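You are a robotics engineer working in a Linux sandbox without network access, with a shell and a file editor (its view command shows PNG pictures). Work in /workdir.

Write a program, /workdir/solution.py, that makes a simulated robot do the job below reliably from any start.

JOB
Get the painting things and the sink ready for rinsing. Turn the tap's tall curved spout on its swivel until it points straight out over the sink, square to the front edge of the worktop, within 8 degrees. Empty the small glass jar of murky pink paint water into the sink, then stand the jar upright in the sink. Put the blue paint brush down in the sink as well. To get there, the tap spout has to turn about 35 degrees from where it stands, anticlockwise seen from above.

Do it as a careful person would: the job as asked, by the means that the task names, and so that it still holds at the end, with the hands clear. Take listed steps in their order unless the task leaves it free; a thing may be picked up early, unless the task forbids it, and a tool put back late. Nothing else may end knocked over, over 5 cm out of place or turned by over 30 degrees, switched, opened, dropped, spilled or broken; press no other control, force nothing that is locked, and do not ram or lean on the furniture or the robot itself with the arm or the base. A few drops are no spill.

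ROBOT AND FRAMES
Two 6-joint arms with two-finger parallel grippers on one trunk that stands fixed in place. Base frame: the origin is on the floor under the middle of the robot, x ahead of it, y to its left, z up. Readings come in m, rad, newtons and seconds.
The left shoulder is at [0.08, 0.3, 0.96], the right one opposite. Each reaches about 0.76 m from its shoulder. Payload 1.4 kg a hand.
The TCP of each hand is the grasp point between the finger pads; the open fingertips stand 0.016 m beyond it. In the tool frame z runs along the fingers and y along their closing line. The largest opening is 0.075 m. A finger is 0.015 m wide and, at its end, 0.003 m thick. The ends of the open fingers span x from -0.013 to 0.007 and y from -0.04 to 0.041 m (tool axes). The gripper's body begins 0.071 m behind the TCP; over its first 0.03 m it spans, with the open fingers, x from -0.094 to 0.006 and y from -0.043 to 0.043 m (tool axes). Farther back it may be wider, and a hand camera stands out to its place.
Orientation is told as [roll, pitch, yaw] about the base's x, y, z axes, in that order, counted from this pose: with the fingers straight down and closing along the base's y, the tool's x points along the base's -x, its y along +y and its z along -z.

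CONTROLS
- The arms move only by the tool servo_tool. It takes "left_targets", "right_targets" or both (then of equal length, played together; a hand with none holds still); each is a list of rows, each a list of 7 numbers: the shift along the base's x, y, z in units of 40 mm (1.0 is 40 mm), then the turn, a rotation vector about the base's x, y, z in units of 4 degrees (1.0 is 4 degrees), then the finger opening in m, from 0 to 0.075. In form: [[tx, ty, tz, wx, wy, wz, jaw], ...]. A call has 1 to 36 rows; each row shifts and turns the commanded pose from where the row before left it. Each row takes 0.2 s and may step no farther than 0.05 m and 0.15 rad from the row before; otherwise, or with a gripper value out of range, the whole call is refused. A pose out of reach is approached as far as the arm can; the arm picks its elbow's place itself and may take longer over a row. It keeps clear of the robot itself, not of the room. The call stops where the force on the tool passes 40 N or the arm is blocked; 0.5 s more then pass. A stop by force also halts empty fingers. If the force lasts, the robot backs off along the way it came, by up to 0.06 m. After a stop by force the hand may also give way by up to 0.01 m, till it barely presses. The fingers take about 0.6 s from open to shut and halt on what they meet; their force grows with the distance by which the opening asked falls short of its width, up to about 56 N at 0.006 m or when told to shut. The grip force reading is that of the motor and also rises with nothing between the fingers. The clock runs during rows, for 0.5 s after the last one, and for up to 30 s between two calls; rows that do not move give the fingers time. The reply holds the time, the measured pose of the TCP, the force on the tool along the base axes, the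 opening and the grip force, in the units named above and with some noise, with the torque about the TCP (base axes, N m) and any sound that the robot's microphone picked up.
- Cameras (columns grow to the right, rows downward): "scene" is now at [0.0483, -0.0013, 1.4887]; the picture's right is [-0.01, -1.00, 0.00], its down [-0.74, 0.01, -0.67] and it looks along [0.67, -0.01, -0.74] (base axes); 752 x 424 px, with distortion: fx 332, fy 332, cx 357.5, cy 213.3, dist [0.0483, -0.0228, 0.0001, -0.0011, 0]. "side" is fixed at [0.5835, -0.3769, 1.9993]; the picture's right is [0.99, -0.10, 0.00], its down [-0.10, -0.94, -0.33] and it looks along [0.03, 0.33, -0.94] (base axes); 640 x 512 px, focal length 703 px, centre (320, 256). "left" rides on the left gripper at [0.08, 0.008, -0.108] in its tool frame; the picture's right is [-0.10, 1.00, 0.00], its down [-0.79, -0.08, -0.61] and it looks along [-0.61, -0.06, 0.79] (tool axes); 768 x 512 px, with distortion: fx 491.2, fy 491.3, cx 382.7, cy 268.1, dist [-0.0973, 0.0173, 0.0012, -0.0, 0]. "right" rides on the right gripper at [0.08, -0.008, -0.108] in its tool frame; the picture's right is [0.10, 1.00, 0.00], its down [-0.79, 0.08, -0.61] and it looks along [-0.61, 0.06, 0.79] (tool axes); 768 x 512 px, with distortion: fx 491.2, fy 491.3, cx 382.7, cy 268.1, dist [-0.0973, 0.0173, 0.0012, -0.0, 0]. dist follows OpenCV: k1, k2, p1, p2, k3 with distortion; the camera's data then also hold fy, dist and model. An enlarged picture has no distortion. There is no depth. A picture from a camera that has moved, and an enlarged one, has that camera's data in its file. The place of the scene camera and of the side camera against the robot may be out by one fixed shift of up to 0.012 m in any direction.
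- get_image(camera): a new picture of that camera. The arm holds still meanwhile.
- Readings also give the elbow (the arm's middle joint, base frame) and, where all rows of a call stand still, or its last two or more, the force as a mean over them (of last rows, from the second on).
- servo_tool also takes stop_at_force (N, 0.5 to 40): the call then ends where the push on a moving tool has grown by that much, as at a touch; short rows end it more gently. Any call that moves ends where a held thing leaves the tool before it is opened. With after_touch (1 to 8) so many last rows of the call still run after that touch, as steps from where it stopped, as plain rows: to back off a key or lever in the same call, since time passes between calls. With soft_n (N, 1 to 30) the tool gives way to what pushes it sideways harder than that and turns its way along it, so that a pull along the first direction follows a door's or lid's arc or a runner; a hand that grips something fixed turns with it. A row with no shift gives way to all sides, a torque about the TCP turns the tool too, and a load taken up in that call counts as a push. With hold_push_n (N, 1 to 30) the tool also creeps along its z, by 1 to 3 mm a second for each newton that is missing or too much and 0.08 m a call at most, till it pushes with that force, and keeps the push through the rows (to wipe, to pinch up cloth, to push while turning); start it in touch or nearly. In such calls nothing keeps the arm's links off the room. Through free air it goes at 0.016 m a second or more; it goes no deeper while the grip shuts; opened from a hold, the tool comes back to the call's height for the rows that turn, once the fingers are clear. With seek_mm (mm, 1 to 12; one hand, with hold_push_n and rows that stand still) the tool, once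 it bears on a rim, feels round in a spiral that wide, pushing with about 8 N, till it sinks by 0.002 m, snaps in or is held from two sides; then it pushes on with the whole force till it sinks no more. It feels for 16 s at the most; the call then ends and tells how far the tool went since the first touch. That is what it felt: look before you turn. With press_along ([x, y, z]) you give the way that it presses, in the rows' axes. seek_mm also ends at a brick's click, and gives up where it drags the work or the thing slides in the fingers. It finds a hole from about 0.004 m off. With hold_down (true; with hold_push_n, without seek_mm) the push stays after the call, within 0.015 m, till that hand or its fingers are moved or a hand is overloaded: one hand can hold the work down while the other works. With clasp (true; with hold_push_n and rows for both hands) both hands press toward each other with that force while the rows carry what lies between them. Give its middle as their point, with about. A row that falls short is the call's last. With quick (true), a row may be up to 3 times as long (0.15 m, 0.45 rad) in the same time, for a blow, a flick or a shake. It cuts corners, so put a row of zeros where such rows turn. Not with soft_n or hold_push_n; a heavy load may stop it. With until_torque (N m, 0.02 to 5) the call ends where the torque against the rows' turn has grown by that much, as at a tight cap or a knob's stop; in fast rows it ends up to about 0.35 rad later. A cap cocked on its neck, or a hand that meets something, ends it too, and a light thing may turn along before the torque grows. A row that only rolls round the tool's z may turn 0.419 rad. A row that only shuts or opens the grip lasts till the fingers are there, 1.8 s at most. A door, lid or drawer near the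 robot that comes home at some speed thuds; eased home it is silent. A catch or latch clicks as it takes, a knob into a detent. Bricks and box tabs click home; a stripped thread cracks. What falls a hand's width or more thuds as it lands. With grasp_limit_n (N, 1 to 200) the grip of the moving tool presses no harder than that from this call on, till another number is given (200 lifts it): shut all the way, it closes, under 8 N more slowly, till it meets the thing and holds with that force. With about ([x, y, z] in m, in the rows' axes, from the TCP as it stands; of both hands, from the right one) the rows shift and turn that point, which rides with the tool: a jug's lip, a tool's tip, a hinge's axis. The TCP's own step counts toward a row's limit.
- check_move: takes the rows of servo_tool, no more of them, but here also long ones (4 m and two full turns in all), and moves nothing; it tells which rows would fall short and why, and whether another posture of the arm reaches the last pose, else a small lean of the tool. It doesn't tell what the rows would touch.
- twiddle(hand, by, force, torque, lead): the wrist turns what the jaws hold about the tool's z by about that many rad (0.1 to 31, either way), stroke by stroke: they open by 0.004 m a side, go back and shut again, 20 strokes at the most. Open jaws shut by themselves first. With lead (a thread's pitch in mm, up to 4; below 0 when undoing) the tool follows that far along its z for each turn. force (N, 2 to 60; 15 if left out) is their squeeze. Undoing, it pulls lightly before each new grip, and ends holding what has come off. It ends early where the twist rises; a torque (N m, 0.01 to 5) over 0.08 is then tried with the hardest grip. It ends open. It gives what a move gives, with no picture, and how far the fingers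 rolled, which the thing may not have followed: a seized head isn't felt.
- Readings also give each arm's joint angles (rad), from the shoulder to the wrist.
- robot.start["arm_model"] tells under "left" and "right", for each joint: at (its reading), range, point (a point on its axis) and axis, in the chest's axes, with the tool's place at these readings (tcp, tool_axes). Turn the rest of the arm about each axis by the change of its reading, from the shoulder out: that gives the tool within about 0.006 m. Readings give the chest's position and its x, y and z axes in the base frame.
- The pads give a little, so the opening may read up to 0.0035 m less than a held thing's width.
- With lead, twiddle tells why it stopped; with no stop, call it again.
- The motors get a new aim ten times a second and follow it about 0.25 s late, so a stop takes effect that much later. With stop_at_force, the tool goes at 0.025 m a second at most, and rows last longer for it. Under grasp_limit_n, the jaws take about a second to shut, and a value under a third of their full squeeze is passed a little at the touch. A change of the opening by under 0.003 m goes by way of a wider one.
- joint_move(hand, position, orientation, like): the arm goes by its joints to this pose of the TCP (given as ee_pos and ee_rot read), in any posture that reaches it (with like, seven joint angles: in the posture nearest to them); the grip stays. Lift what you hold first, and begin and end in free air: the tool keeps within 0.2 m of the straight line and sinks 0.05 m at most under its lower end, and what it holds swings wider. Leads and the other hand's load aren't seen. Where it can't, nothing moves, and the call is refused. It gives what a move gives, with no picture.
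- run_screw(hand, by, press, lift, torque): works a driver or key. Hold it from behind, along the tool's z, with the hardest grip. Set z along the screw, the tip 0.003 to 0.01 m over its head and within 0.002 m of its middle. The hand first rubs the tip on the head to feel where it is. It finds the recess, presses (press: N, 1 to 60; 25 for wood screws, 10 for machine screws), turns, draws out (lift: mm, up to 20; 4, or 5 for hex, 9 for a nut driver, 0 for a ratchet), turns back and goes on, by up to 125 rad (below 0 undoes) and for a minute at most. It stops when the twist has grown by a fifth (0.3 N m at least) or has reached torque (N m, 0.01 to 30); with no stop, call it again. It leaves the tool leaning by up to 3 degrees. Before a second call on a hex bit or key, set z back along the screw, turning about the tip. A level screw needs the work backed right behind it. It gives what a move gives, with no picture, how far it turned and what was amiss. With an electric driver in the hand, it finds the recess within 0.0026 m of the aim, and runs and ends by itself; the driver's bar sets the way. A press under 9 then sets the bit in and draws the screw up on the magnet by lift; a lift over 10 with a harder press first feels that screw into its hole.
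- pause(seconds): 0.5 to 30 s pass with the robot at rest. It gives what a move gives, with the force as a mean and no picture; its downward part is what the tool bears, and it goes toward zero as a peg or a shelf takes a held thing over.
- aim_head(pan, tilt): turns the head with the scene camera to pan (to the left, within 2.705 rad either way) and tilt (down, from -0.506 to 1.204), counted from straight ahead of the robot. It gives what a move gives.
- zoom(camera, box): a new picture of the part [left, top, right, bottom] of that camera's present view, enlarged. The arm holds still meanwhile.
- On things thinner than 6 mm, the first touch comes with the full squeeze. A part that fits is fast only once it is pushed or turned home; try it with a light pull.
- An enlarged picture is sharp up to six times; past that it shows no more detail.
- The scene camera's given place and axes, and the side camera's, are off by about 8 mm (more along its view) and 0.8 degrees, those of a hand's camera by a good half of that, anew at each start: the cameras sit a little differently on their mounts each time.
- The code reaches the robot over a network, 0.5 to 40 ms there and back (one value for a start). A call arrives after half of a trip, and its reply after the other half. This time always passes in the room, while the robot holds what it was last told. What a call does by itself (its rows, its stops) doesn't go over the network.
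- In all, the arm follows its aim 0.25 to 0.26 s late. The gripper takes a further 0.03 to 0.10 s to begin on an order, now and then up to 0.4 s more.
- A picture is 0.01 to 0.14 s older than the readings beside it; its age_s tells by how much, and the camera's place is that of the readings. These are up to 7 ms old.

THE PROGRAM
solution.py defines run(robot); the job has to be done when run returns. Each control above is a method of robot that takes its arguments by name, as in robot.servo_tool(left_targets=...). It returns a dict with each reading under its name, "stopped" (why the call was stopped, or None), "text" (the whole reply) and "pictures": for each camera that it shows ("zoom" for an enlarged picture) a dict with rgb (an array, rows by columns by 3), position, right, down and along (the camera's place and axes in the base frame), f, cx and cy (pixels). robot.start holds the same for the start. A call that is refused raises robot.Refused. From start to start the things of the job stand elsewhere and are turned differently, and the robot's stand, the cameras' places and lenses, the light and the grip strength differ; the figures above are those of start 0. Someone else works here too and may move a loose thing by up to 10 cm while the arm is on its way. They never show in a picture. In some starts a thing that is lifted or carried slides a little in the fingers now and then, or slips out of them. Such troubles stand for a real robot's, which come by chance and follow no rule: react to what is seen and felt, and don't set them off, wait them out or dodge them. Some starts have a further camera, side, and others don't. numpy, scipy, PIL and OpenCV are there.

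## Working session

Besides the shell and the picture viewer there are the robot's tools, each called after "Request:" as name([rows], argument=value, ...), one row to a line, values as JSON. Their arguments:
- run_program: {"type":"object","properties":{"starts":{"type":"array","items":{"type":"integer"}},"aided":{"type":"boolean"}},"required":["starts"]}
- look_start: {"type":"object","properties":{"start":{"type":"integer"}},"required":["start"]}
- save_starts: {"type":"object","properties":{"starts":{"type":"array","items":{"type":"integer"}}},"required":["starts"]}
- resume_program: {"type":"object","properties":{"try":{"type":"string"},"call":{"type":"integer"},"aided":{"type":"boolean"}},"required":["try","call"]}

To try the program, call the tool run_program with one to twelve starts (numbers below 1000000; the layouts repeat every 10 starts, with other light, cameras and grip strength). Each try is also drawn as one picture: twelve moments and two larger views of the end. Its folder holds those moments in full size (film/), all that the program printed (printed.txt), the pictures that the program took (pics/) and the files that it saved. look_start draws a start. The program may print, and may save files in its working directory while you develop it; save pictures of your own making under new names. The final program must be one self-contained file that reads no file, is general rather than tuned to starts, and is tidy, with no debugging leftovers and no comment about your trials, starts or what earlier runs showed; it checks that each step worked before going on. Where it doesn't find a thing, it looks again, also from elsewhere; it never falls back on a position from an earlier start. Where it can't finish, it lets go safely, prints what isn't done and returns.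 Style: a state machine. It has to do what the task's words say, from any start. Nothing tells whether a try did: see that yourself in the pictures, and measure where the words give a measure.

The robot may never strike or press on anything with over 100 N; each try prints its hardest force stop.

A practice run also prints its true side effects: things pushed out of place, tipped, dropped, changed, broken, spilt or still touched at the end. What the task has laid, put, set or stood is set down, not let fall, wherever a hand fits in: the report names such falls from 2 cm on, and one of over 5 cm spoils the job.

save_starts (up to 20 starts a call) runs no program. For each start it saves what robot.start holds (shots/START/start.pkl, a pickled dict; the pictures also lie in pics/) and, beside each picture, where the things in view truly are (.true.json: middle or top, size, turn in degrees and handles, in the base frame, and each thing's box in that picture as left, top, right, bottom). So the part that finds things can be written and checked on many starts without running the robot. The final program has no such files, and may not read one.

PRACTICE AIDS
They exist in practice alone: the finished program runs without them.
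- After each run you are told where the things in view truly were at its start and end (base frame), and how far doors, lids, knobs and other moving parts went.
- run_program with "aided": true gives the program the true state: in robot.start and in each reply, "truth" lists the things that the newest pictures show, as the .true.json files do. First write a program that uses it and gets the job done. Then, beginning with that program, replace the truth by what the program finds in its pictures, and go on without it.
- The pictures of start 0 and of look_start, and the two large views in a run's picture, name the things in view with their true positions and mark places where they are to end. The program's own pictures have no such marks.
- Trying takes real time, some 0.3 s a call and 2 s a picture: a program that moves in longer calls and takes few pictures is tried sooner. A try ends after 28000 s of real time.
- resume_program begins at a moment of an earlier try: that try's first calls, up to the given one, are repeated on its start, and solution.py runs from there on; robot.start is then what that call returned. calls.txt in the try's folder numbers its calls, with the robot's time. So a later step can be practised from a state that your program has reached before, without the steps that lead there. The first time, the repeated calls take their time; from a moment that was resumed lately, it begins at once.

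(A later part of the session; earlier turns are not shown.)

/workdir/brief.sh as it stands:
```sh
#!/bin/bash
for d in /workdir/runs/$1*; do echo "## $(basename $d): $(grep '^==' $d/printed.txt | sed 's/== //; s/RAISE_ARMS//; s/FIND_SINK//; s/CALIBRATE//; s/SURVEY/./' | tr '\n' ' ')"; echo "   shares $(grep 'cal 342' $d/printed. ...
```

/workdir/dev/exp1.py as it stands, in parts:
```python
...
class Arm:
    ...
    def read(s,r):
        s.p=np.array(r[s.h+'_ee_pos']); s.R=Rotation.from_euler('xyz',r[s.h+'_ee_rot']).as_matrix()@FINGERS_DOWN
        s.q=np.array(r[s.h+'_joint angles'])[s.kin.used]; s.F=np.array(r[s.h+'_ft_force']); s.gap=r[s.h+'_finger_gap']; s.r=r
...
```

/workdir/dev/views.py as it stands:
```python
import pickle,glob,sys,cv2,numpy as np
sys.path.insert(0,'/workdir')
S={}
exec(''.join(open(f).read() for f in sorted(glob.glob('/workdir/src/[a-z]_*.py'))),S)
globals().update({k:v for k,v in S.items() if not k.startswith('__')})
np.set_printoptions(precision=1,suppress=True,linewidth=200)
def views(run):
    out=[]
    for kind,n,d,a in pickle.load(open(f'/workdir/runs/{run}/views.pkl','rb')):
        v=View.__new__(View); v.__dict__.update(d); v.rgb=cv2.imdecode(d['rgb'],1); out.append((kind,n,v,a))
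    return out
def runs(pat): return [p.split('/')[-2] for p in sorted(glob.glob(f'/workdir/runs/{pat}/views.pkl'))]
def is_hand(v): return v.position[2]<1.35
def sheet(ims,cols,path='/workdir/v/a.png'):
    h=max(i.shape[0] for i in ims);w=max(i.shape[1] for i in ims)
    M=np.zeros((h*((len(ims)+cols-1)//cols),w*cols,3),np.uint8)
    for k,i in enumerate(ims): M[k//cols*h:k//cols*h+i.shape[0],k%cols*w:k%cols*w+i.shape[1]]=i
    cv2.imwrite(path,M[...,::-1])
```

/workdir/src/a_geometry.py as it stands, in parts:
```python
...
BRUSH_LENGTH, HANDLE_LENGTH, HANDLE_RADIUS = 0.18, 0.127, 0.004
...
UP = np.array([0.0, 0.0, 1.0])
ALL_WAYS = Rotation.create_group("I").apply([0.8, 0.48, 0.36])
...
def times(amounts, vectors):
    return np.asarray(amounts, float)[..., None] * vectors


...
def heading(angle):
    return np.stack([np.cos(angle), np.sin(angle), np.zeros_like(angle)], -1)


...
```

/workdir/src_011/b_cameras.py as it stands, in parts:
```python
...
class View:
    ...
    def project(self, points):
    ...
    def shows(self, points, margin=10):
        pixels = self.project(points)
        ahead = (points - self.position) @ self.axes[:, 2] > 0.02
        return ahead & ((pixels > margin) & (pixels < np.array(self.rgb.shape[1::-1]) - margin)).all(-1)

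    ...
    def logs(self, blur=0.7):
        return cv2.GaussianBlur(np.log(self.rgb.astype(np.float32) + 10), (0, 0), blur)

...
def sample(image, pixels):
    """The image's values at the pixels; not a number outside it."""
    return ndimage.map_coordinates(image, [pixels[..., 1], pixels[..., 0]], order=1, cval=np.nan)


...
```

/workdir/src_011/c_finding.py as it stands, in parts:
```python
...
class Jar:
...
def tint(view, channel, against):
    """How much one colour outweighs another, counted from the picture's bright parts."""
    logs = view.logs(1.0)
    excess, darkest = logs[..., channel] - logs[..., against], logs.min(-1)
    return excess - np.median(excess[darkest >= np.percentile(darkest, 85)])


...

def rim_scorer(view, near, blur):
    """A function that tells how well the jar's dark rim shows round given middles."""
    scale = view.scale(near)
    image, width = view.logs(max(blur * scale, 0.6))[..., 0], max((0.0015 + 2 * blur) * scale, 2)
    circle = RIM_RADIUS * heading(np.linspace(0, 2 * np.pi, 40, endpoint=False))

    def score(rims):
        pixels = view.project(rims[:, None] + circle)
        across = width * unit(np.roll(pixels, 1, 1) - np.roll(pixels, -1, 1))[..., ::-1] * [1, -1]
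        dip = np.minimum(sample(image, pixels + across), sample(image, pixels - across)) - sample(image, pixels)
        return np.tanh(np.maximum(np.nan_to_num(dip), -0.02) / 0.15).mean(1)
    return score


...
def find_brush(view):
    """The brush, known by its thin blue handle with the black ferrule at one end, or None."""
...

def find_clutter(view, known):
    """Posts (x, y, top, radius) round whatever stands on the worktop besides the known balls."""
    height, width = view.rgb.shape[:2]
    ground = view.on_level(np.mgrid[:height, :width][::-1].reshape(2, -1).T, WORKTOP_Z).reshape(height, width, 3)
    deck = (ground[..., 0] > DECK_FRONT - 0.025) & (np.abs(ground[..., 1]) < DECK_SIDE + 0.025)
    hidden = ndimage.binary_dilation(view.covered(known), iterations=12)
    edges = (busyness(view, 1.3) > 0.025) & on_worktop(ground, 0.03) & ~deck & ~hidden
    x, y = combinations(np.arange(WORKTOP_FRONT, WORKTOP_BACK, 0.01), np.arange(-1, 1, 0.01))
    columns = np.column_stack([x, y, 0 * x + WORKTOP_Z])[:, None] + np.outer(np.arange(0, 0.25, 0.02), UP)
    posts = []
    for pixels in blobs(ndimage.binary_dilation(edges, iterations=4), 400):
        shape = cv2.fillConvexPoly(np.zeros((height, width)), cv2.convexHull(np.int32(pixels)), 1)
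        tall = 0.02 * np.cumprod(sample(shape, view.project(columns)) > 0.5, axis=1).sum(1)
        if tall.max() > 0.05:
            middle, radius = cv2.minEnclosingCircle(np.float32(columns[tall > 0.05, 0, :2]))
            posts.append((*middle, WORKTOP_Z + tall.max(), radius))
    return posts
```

Request:
run_program(starts=[32,34,35,38], aided=true)

```text
start 32: the program ran to its end; ended at 321 s after 137 calls; force stops 0; side effects: none; picture: runs/014_start32/film.png
truly, at the start (base frame, m): tap spout middle [0.848, -0.055, 1.182], turned to -35.0 degrees (shut 0.0, open 60.0); rinse jar middle [0.41, -0.279, 0.958], turned -82.0 degrees; sink bowl middle [0.679, -0.1, 0.752], turned -90.0 degrees; sink bowl inside top [0.677, -0.1, 0.74], turned -90.0 degrees; blue wash brush middle [0.413, -0.124, 0.914], turned -79.0 degrees; mug middle [0.6, 0.261, 0.957], turned -60.0 degrees; water jug middle [0.7, 0.411, 1.015], turned -90.0 degrees
truly, at the end (base frame, m): tap spout middle [0.834, -0.097, 1.182], turned to -2.3 degrees (shut 0.0, open 60.0); rinse jar middle [0.654, -0.234, 0.788], turned -112.0 degrees; sink bowl middle [0.679, -0.1, 0.752], turned -90.0 degrees; sink bowl inside top [0.677, -0.1, 0.74], turned -90.0 degrees; blue wash brush middle [0.642, -0.044, 0.744], turned -89.0 degrees
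truly, parts that move: tap spout turns from 0 (shut) to 60 (open) degrees: -35 at the start, -35 to -2.3 on the way, -2.3 at the end; tap lever turns from 0 (shut) to 40 (open) degrees: 0 at the start, 0 to 0 on the way, 0 at the end; left sink cupboard door turns from 0 (shut) to 94 (open) degrees: 0 at the start, 0 to 0 on the way, 0 at the end

start 34: the program ran to its end; ended at 567 s after 275 calls; force stops 0; side effects: none; picture: runs/014_start34/film.png
truly, at the start (base frame, m): tap spout middle [0.848, 0.045, 1.182], turned to -35.0 degrees (shut 0.0, open 60.0); rinse jar middle [0.401, 0.133, 0.958], turned 176.0 degrees; sink bowl middle [0.679, 0.0, 0.752], turned -90.0 degrees; sink bowl inside top [0.677, 0.0, 0.74], turned -90.0 degrees; blue wash brush middle [0.526, 0.372, 0.914], turned 18.0 degrees
truly, at the end (base frame, m): tap spout middle [0.834, 0.002, 1.182], turned to -1.3 degrees (shut 0.0, open 60.0); rinse jar middle [0.589, 0.026, 0.788], turned 132.0 degrees; sink bowl middle [0.679, 0.0, 0.752], turned -90.0 degrees; sink bowl inside top [0.677, 0.0, 0.74], turned -90.0 degrees; blue wash brush middle [0.409, -0.006, 0.914], turned -90.0 degrees
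truly, parts that move: tap spout turns from 0 (shut) to 60 (open) degrees: -35 at the start, -35 to -1.3 on the way, -1.3 at the end; tap lever turns from 0 (shut) to 40 (open) degrees: 0 at the start, 0 to 0 on the way, 0 at the end

start 35: the program ran to its end; ended at 418 s after 189 calls; force stops 0; side effects: none; picture: runs/014_start35/film.png
truly, at the start (base frame, m): tap spout middle [0.848, -0.055, 1.182], turned to -35.0 degrees (shut 0.0, open 60.0); rinse jar middle [0.406, -0.089, 0.958], turned 104.0 degrees; sink bowl middle [0.679, -0.1, 0.752], turned -90.0 degrees; sink bowl inside top [0.677, -0.1, 0.74], turned -90.0 degrees; blue wash brush middle [0.436, 0.225, 0.914], turned 179.0 degrees; mug middle [0.6, 0.519, 0.957], turned -60.0 degrees
truly, at the end (base frame, m): tap spout middle [0.834, -0.097, 1.182], turned to -1.9 degrees (shut 0.0, open 60.0); rinse jar middle [0.649, -0.233, 0.788], turned 70.0 degrees; sink bowl middle [0.679, -0.1, 0.752], turned -90.0 degrees; sink bowl inside top [0.677, -0.1, 0.74], turned -90.0 degrees; blue wash brush middle [0.617, -0.013, 0.744], turned 75.0 degrees; mug middle [0.6, 0.519, 0.957], turned -60.0 degrees
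truly, parts that move: tap spout turns from 0 (shut) to 60 (open) degrees: -35 at the start, -35 to -1.9 on the way, -1.9 at the end; tap lever turns from 0 (shut) to 40 (open) degrees: 0 at the start, 0 to 0 on the way, 0 at the end; left sink cupboard door turns from 0 (shut) to 94 (open) degrees: 0 at the start, 0 to 0 on the way, 0 at the end

start 38: the program ran to its end; ended at 376 s after 166 calls; force stops 0; side effects: none; picture: runs/014_start38/film.png
truly, at the start (base frame, m): tap spout middle [0.848, -0.055, 1.182], turned to -35.0 degrees (shut 0.0, open 60.0); rinse jar middle [0.409, -0.195, 0.958], turned 16.0 degrees; sink bowl middle [0.679, -0.1, 0.752], turned -90.0 degrees; sink bowl inside top [0.677, -0.1, 0.74], turned -90.0 degrees; blue wash brush middle [0.43, 0.015, 0.914], turned -90.0 degrees; mug middle [0.6, 0.395, 0.957], turned -60.0 degrees
truly, at the end (base frame, m): tap spout middle [0.834, -0.098, 1.182], turned to -1.6 degrees (shut 0.0, open 60.0); rinse jar middle [0.628, -0.238, 0.788], turned -15.0 degrees; sink bowl middle [0.679, -0.1, 0.752], turned -90.0 degrees; sink bowl inside top [0.677, -0.1, 0.74], turned -90.0 degrees; blue wash brush middle [0.59, -0.024, 0.744], turned -89.0 degrees; mug middle [0.6, 0.395, 0.957], turned -60.0 degrees
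truly, parts that move: tap spout turns from 0 (shut) to 60 (open) degrees: -35 at the start, -35 to -1.6 on the way, -1.6 at the end; tap lever turns from 0 (shut) to 40 (open) degrees: 0 at the start, 0 to 0 on the way, 0 at the end; left sink cupboard door turns from 0 (shut) to 94 (open) degrees: 0 at the start, 0 to 0 on the way, 0 at the end
```

```bash
cd /workdir; bash brief.sh 014; for s in 32 34 35 38; do echo "## $s"; grep TRUE runs/014_start$s/printed.txt | sed 's/  */ /g; s/TRUE//; s/\[ /[/g; s/{.*//' | head -14; done; grep TRUE runs/014_start32/printed.txt | head -1
```

```text
## 014_start32:   .  .  . TURN_SPOUT . TURN_SPOUT . PICK_JAR EMPTY_JAR STAND_JAR . PICK_BRUSH LAY_BRUSH . 
   shares 0.96 0.96 0.91 0.80 0.92 0.87 0.90 0.65 0.77 0.94 0.85 
## 014_start34:   .  .  . TURN_SPOUT . PICK_JAR EMPTY_JAR STAND_JAR . PICK_BRUSH LAY_BRUSH . PICK_BRUSH LAY_BRUSH . PICK_BRUSH LAY_BRUSH . PICK_BRUSH LAY_BRUSH . PICK_BRUSH LAY_BRUSH . PICK_BRUSH LAY_BRUSH . PICK_BRUSH LAY_BRUSH . GIVE_UP 
   shares 0.96 0.97 0.75 0.83 0.75 0.85 0.88 0.88 0.90 0.85 
Not seen to be done: put the brush in the sink
## 014_start35:   .  .  . TURN_SPOUT . TURN_SPOUT . PICK_JAR EMPTY_JAR STAND_JAR . PICK_BRUSH LAY_BRUSH . PICK_BRUSH LAY_BRUSH . SEARCH 
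   shares 0.96 0.97 0.67 0.87 0.62 0.76 0.88 0.93 0.80 0.86 0.79 0.88 0.99 0.97 
## 014_start38:   .  .  . TURN_SPOUT . TURN_SPOUT . PICK_JAR EMPTY_JAR STAND_JAR . PICK_BRUSH LAY_BRUSH . SEARCH 
   shares 0.97 0.97 0.52 0.86 0.92 0.86 0.93 0.91 0.86 0.73 0.84 0.98 0.98 
## 32
  [-267. -179. 958.] rel [-1.5 1.1 -0.3] tilt 0 1 yaw -82.0 gap 35.8 
  [-267. -178. 958.] rel [0.4 1. 2.3] tilt 1 0 yaw -81.0 gap 11.3 
  [-266. -175. 984.] rel [-1. 3.2 1.8] tilt 0 1 yaw -81.0 gap 10.9 
  [-190. -85. 1096.] rel [0.3 0.6 2.7] tilt 1 1 yaw -44.0 gap 10.9 
  [-19. 19. 1055.] rel [-1.6 0.6 -1.1] tilt 30 31 yaw -77.0 gap 10.9 
  [16. 135. 1100.] rel [-0. -3.5 1.2] tilt 114 116 yaw 25.0 gap 10.9 
  [-186. -82. 1085.] rel [1.7 2. 2. ] tilt 1 1 yaw -44.0 gap 10.8 
  [-18. -132. 877.] rel [-2.2 5.6 1.2] tilt 1 0 yaw -114.0 gap 10.8 
  [-14. -133. 798.] rel [-1.7 4.6 1.4] tilt 1 1 yaw -114.0 gap 10.8 
  [-19. -134. 789.] rel [-1.9 4.8 2.5] tilt 1 1 yaw -114.0 gap 10.8 
  [-23. -134. 788.] rel [-4.6 0.8 1.1] tilt 0 1 yaw -112.0 gap 36.1 
  [-23. -134. 788.] rel [-6.2 19.7 -47.5] tilt 0 1 yaw -112.0 gap 36.1 
## 34
  [-276. 133. 958.] rel [-0.5 3.1 -6.6] tilt 0 0 yaw 176.0 gap 35.9 
  [-274. 133. 958.] rel [1.8 1.4 -2.7] tilt 1 0 yaw 179.0 gap 10.5 
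  [-274. 134. 984.] rel [1.5 1.1 -3.7] tilt 1 1 yaw 179.0 gap 10.5 
  [-139. 137. 1082.] rel [3.3 -2.2 -2.5] tilt 1 1 yaw 171.0 gap 10.5 
  [50. 92. 1049.] rel [6.2 -6.2 -3.6] tilt 39 41 yaw 136.0 gap 10.5 
  [107. 70. 1075.] rel [10.4 -4.8 -0.8] tilt 114 116 yaw 79.0 gap 10.1 
  [-132. 139. 1073.] rel [3.4 0.2 -2.5] tilt 1 1 yaw 171.0 gap 10.1 
  [-85. 24. 870.] rel [0.9 0.4 -2.9] tilt 1 1 yaw 130.0 gap 10.1 
  [-83. 23. 795.] rel [0.7 1.3 -2.9] tilt 1 1 yaw 130.0 gap 10.1 
  [-86. 23. 789.] rel [1.7 1.5 -1.8] tilt 1 0 yaw 130.0 gap 10.1 
  [-87. 25. 788.] rel [-0.9 -0.3 -3.7] tilt 0 1 yaw 131.0 gap 36.1 
  [-88. 26. 788.] rel [-0.4 16.4 -50. ] tilt 0 1 yaw 132.0 gap 36.1 
## 35
  [-271. 11. 958.] rel [-1.6 -2.8 -2.3] tilt 0 0 yaw 104.0 gap 35.4 
  [-269. 14. 958.] rel [1.6 -1.3 -0.7] tilt 0 0 yaw 109.0 gap 11.4 
  [-270. 15. 979.] rel [0.5 -0.8 -3. ] tilt 1 0 yaw 109.0 gap 11.4 
  [-166. -65. 1083.] rel [3.5 1.8 -2.5] tilt 3 1 yaw 117.0 gap 10.6 
  [-8. 21. 1047.] rel [1.3 -1.6 -5. ] tilt 35 34 yaw 87.0 gap 10.6 
  [13. 89. 1090.] rel [7.7 -6.1 0.4] tilt 113 116 yaw -132.0 gap 9.0 
  [-159. -65. 1073.] rel [8.2 0.7 -2.7] tilt 6 1 yaw 119.0 gap 8.9 
  [-9. -135. 869.] rel [7. 5.3 -2.6] tilt 9 1 yaw 59.0 gap 8.6 
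  [-6. -135. 793.] rel [7.5 5.9 -2.5] tilt 9 1 yaw 59.0 gap 8.6 
  [-4. -135. 793.] rel [7.4 6.2 -1.7] tilt 10 1 yaw 59.0 gap 8.5 
  [-22. -132. 788.] rel [-9. 8.2 1.4] tilt 0 0 yaw 68.0 gap 36.5 
  [-28. -133. 788.] rel [-8. 16.4 -45.3] tilt 0 1 yaw 70.0 gap 36.4 
## 38
  [-268. -95. 958.] rel [0.3 1. -5.3] tilt 0 0 yaw 16.0 gap 35.9 
  [-268. -93. 959.] rel [1.7 1.8 2.2] tilt 1 0 yaw 17.0 gap 11.4 
  [-267. -91. 983.] rel [2.2 1.8 0.8] tilt 1 1 yaw 18.0 gap 11.4 
  [-162. -27. 1087.] rel [8. 0.4 -0.5] tilt 6 1 yaw 43.0 gap 9.8 
  [-13. 51. 1049.] rel [4.6 -5. -3.8] tilt 37 36 yaw 1.0 gap 9.8 
  [-6. 80. 1097.] rel [7.9 -7.7 4.9] tilt 113 116 yaw -59.0 gap 9.6 
  [-151. -23. 1076.] rel [15.7 0.3 -1.9] tilt 14 1 yaw 45.0 gap 8.2 
  [-33. -141. 872.] rel [11. 2.4 -3. ] tilt 17 1 yaw -27.0 gap 7.8 
  [-32. -145. 796.] rel [11.5 0.8 -2.9] tilt 17 1 yaw -27.0 gap 7.8 
  [-31. -145. 796.] rel [11.7 1.5 -2.2] tilt 17 1 yaw -27.0 gap 7.8 
  [-34. -141. 790.] rel [2.7 2.8 -5.8] tilt 4 1 yaw -17.0 gap 35.6 
  [-49. -138. 788.] rel [-4.1 12. -53.2] tilt 0 0 yaw -15.0 gap 36.1 
      TRUE [-267. -179.  958.] rel [-1.5  1.1 -0.3] tilt 0 1 yaw -82.0 gap 35.8 {'foot_top_z': [0.91, 1.005]}
```

View /workdir/runs/014_start32/film.png

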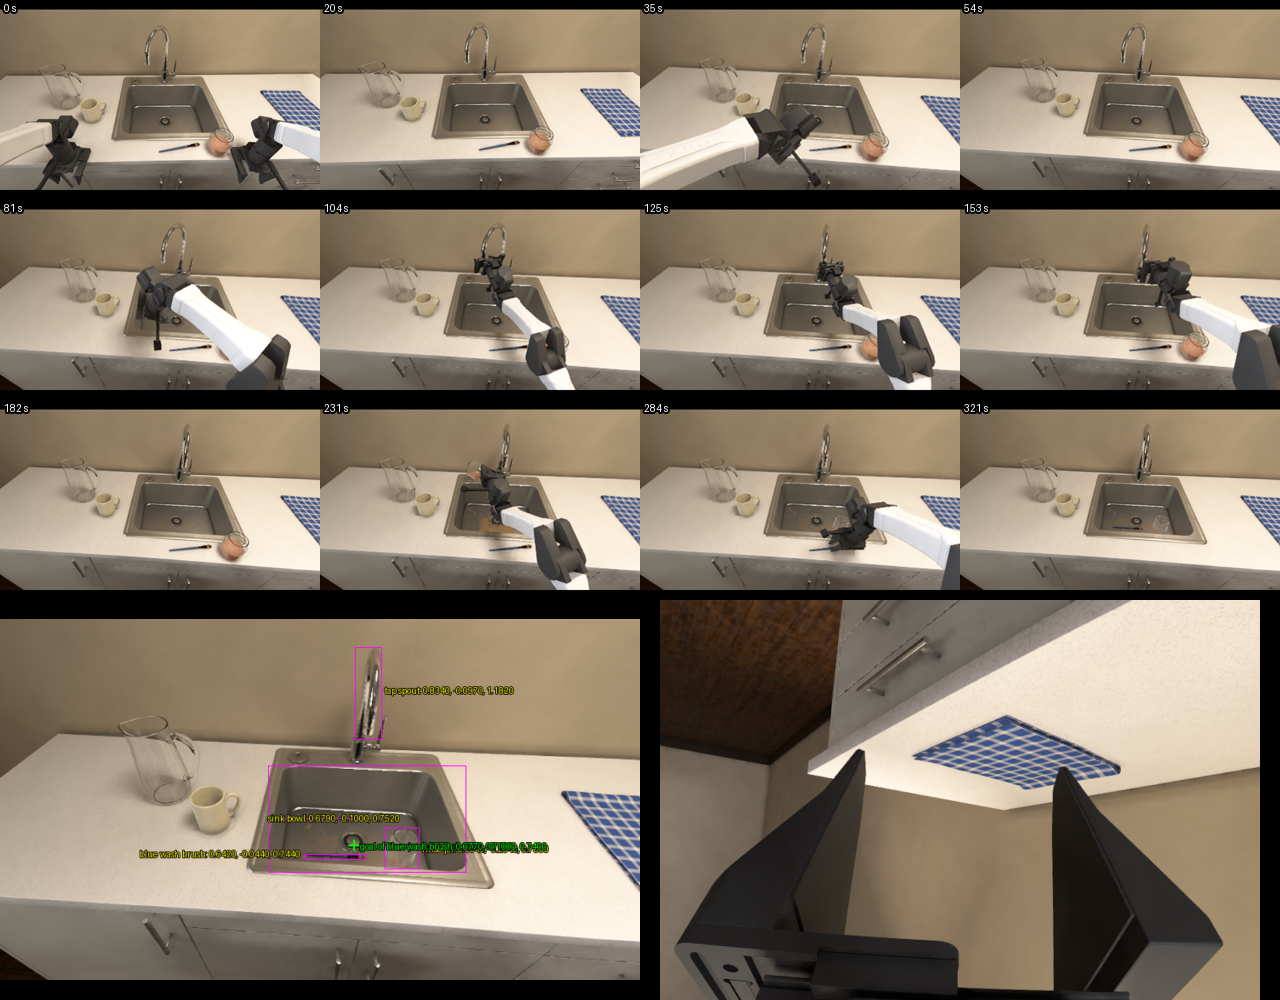

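```bash
cd /workdir/dev; python - <<'EOF'
from views import *
V=[x for x in views('014_start38') if x[0]=='held']
sheet([cv2.resize(V[i][2].rgb,None,fx=0.62,fy=0.62,interpolation=cv2.INTER_AREA) for i in (2,3,4,5,6,7)],3)
EOF
cd ..; bash brief.sh 014_start34 'choose|brush \(' | tail -1 | cut -c1-1500; bash brief.sh 014_start35 'choose|spout|brush' | tail -1| cut -c1-1500
```

```text
 #13 brush [-154.3, 372.6, 910. ], 18; #25 brush [-154.3, 372.6, 910. ], 18; #37 brush [-154.3, 372.6, 910. ], 18; choose reach the spout left 3.21 -0.15 lean 100 bank 0; #55 brush [-154.3, 372.7, 910. ], 18; choose take the jar left 1.58 -0.87 lean 26 bank 15; #92 brush [-154.3, 372.7, 910. ], 18; choose take the brush left 3.34 -1.43 lean 24 bank 0; #118 brush [-268. , 11.8, 910. ], -90; choose take the brush left 3.34 -1.46 lean 24 bank 4; #145 brush [-267.9, -1.1, 910. ], -89; choose take the brush left 3.3 -1.47 lean 24 bank 4; #171 brush [-268.9, -5.5, 910. ], -91; choose take the brush left 3.17 -1.48 lean 24 bank 4; #197 brush [-267.5, -5.3, 910. ], -90; choose take the brush left 3.16 -1.48 lean 24 bank 4; #223 brush [-267.9, -5.3, 910. ], -90; choose take the brush left 3.16 -1.48 lean 24 bank 4; #249 brush [-269.7, -3.4, 910. ], -91; choose take the brush left 3.22 -1.47 lean 24 bank 4; #275 brush [-268.6, -3.4, 910. ], -90;
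 #12 spout -35.0; #13 brush [-237. , 325.7, 910. ], 179; #28 spout -35.0; #29 brush [-237. , 325.7, 910. ], 179; #40 spout -35.0; #41 brush [-237. , 325.7, 910. ], 179; choose reach the spout right 1.6 -1.15 lean 110 bank 0; #58 spout -4.5; #59 brush [-237. , 325.7, 910. ], 179; choose reach the spout right 2.98 -0.11 lean 95 bank 0; #73 spout -1.5; #74 brush [-237. , 325.8, 910. ], 179; choose take the jar right 1.64 -0.6 lean 26 bank 15; #116 spout -1.5; #117 brush [-237. , 325.7, 910. ], 179; choose take the brush left 3.32 -1.42 lean 24 bank 0; #121 brush None; #127 brush [-239.8, 324. , 910. ], 179; #142 spout -1.5; #143 brush [-265.3, 103.8, 910. ], 91; choose take the brush right 2.35 -0.97 lean 34 bank 0; #147 brush None; #153 brush [-292.2, 98.4, 910. ], -69; #168 spout -1.5; #169 brush None; #170 brush None; #174 brush None; #175 brush None; #179 brush None; #180 brush None; #182 brush None; #182 brush None; #184 brush None; #186 brush None; #188 brush [-64.5, 81. , 740. ], 75;
```

View /workdir/v/a.png

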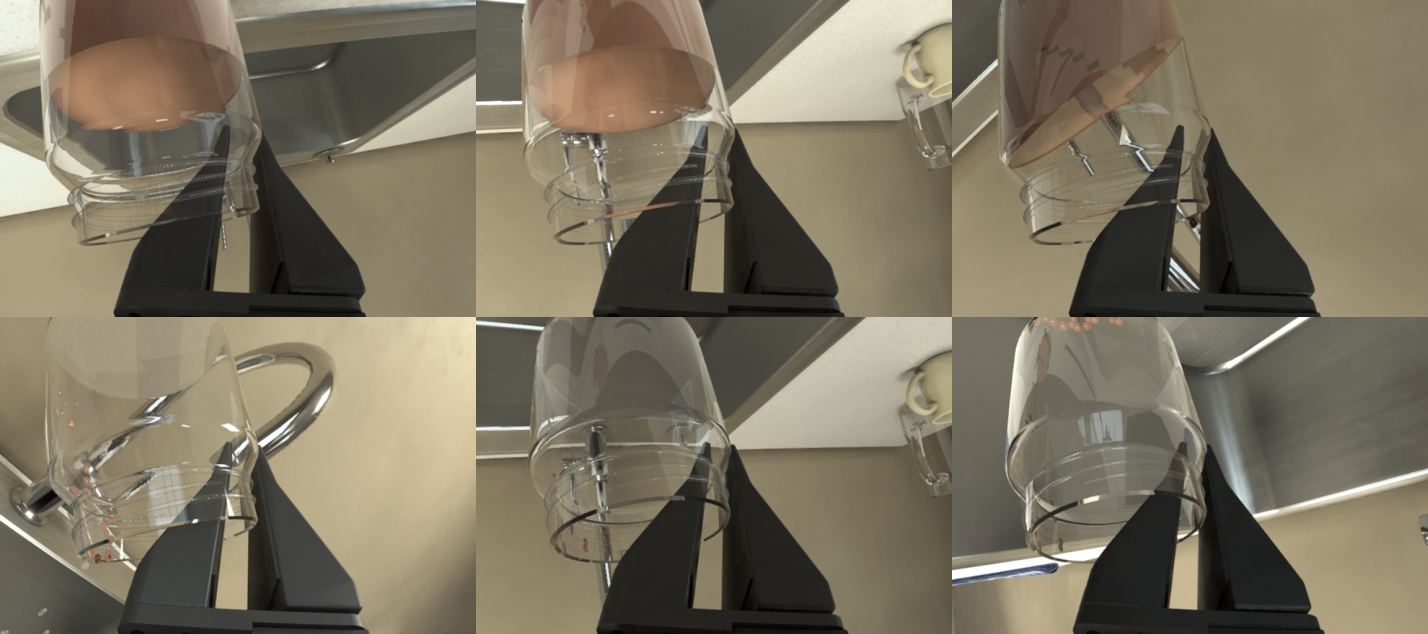

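```bash
cd /workdir/dev; python - <<'EOF'
from views import *
ims=[]
for r in ['011_start1','011_start33','011_start34','011_start36','011_start37','011_start40']:
    V=[x for x in views(r) if x[0] in('find_brush','heldbrush') and is_hand(x[2])]
    for x in V[:3]: ims.append(cv2.resize(x[2].rgb,None,fx=0.33,fy=0.33,interpolation=cv2.INTER_AREA))
sheet(ims,6)
EOF
```

```text
(no output)
```

View /workdir/v/a.png

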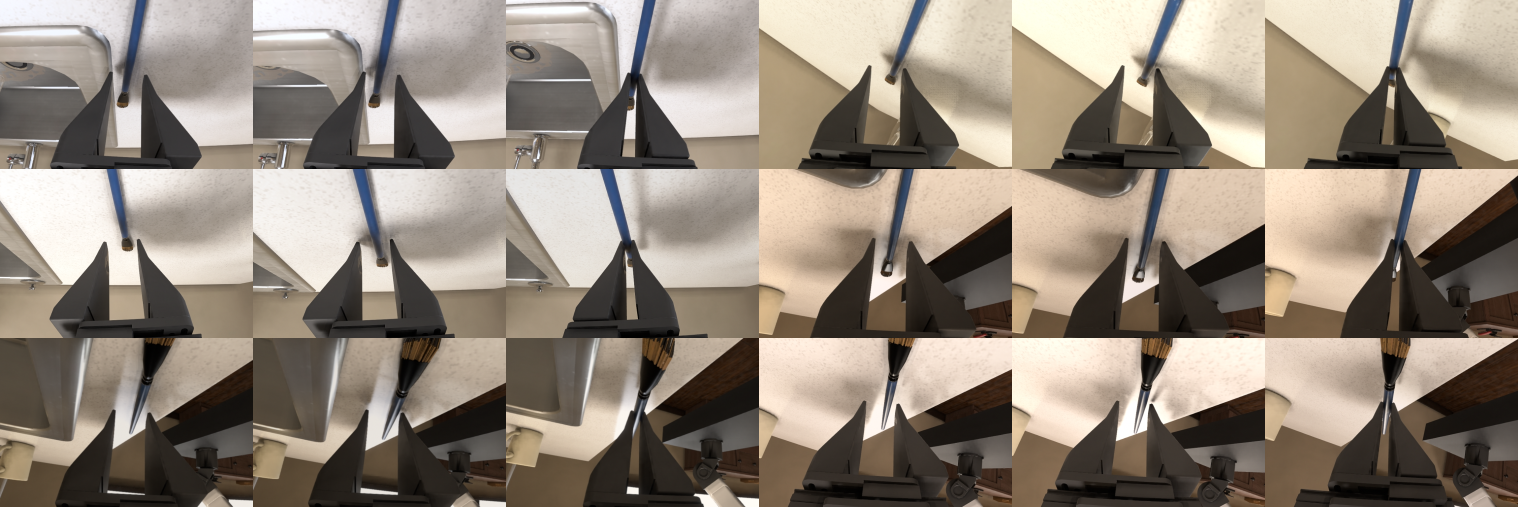

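```bash
cd /workdir; python - <<'EOF'
p='src/c_finding.py'; s=open(p).read()
s=s.replace('''def rim_scorer(''','''def shows_water(view, jar):
    """Whether a close view shows pink water in the lower half of the jar."""
    inside = jar.rim - 0.065 * jar.axis + 0.015 * ALL_WAYS
    return np.mean(sample(tint(view, 0, 1), view.project(inside)) > 0.15) > 0.4


def rim_scorer(''')
s=s.replace('''def find_clutter(''','''def fit_brush(view, hidden, brush):
    """The sideways shift that lays the brush on a dark line in a close view; None if there is no such line."""
    shifts = times(np.linspace(-0.025, 0.025, 51), heading(brush.direction + np.pi / 2))
    line = brush.middle + HANDLE_RADIUS * UP + times(np.linspace(-0.05, 0.04, 10), heading(brush.direction))
    profiles = sample(np.where(hidden, np.nan, view.logs(2.0)[..., 0]), view.project(line[:, None] + shifts))
    dips = np.nan_to_num(np.fmin(profiles[:, :-20], profiles[:, 20:]) - profiles[:, 10:-10])[view.shows(line)]
    best = ndimage.gaussian_filter1d(np.tanh(dips / 0.4).sum(0), 3).argmax()
    dark = ndimage.maximum_filter1d(dips, 9)[:, best] > 0.2
    return shifts[best + 10] if dark.sum() >= max(len(dark) - 1, 3) else None


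def find_clutter(''')
open(p,'w').write(s)
EOF
cd dev; cat > t41.py <<'EOF'
from views import *
import re
for r in runs('0[01]*'):
    out=[]; last=None
    for kind,n,v,a in views(r):
        if kind=='held' and len(a)==5:
            p,R,rim,ax,gap=a; jar=Jar(p+R@rim,R@ax)
            t=sample(tint(v,0,1),v.project(jar.rim-0.065*jar.axis+0.015*ALL_WAYS))
            out.append(f'w{np.nanpercentile(t,60):.2f}')
        if kind!='find_brush': continue
        if not is_hand(v): last=find_brush(v) or last
        elif last and not last.in_sink and v.position[2]<1.1:
            hid=cv2.dilate(np.uint8((v.rgb.max(-1)<70)&(np.arange(512)[:,None]>330)),np.ones((9,9)))>0
            s=fit_brush(v,hid&False,last); out.append(f'z{v.position[2]*1e3-910:.0f}:'+('NONE' if s is None else f'{s@heading(last.direction+np.pi/2)*1e3:.0f}'))
    print(r,' '.join(out))
EOF
OMP_NUM_THREADS=1 python t41.py 2>&1 | grep -v Warn
```

```text
008_start1 z160:1 z114:1
008_start4 z115:2 z115:1
008_start5 z158:1 z170:3
008_start6 z169:-3
008_start7 z122:-1
008_start8 z165:-2 z164:-2
008_start9 z158:-1 z159:-2
009_start20 z119:-4
009_start21 
009_start22 
009_start23 z84:3
009_start24 z116:2
009_start25 z157:0 z163:1
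009_start26 z164:1
009_start27 z127:-4
009_start28 
009_start29 z163:-4
009_start30 z125:-1
009_start31 z157:1
011_start1 z96:2 z86:1
011_start21 z88:1 z80:-1
011_start28 z74:-2 z62:-3
011_start32 
011_start33 z63:1 z53:2
011_start34 z85:4 z62:2
011_start35 z102:0 z79:1 z108:-1 z86:0
011_start36 z95:1 z82:0
011_start37 z76:-4 z62:-5
011_start38 z79:-4 z64:-5
011_start39 z106:-2 z85:-2
011_start40 z84:-4 z71:-4
013_start7 
014_start32 w0.29 w0.32 w0.28 w0.26 w0.17 w-0.00 w0.02 w-0.02 w0.00 w0.00 w0.00 w-0.03 z162:-2 z141:-2
014_start34 w0.25 w0.24 w0.25 w0.23 w0.16 w0.05 w0.02 w-0.04 w-0.04 w-0.03 w-0.02 w-0.05 z100:3 z84:3 z103:1 z86:1 z103:1 z87:0 z102:1 z87:0 z103:1 z87:0 z102:1 z87:0 z103:1 z87:0
014_start35 w0.26 w0.26 w0.26 w0.26 w0.18 w0.01 w0.02 w-0.01 w0.01 w0.00 w0.01 w-0.00 z102:0 z79:1 z75:0 z63:0 z144:NONE
014_start38 w0.24 w0.24 w0.24 w0.25 w0.12 w0.00 w0.02 w-0.00 w0.00 w0.00 w0.01 w-0.01 z78:-4 z65:-4 z174:NONE z174:NONE
```

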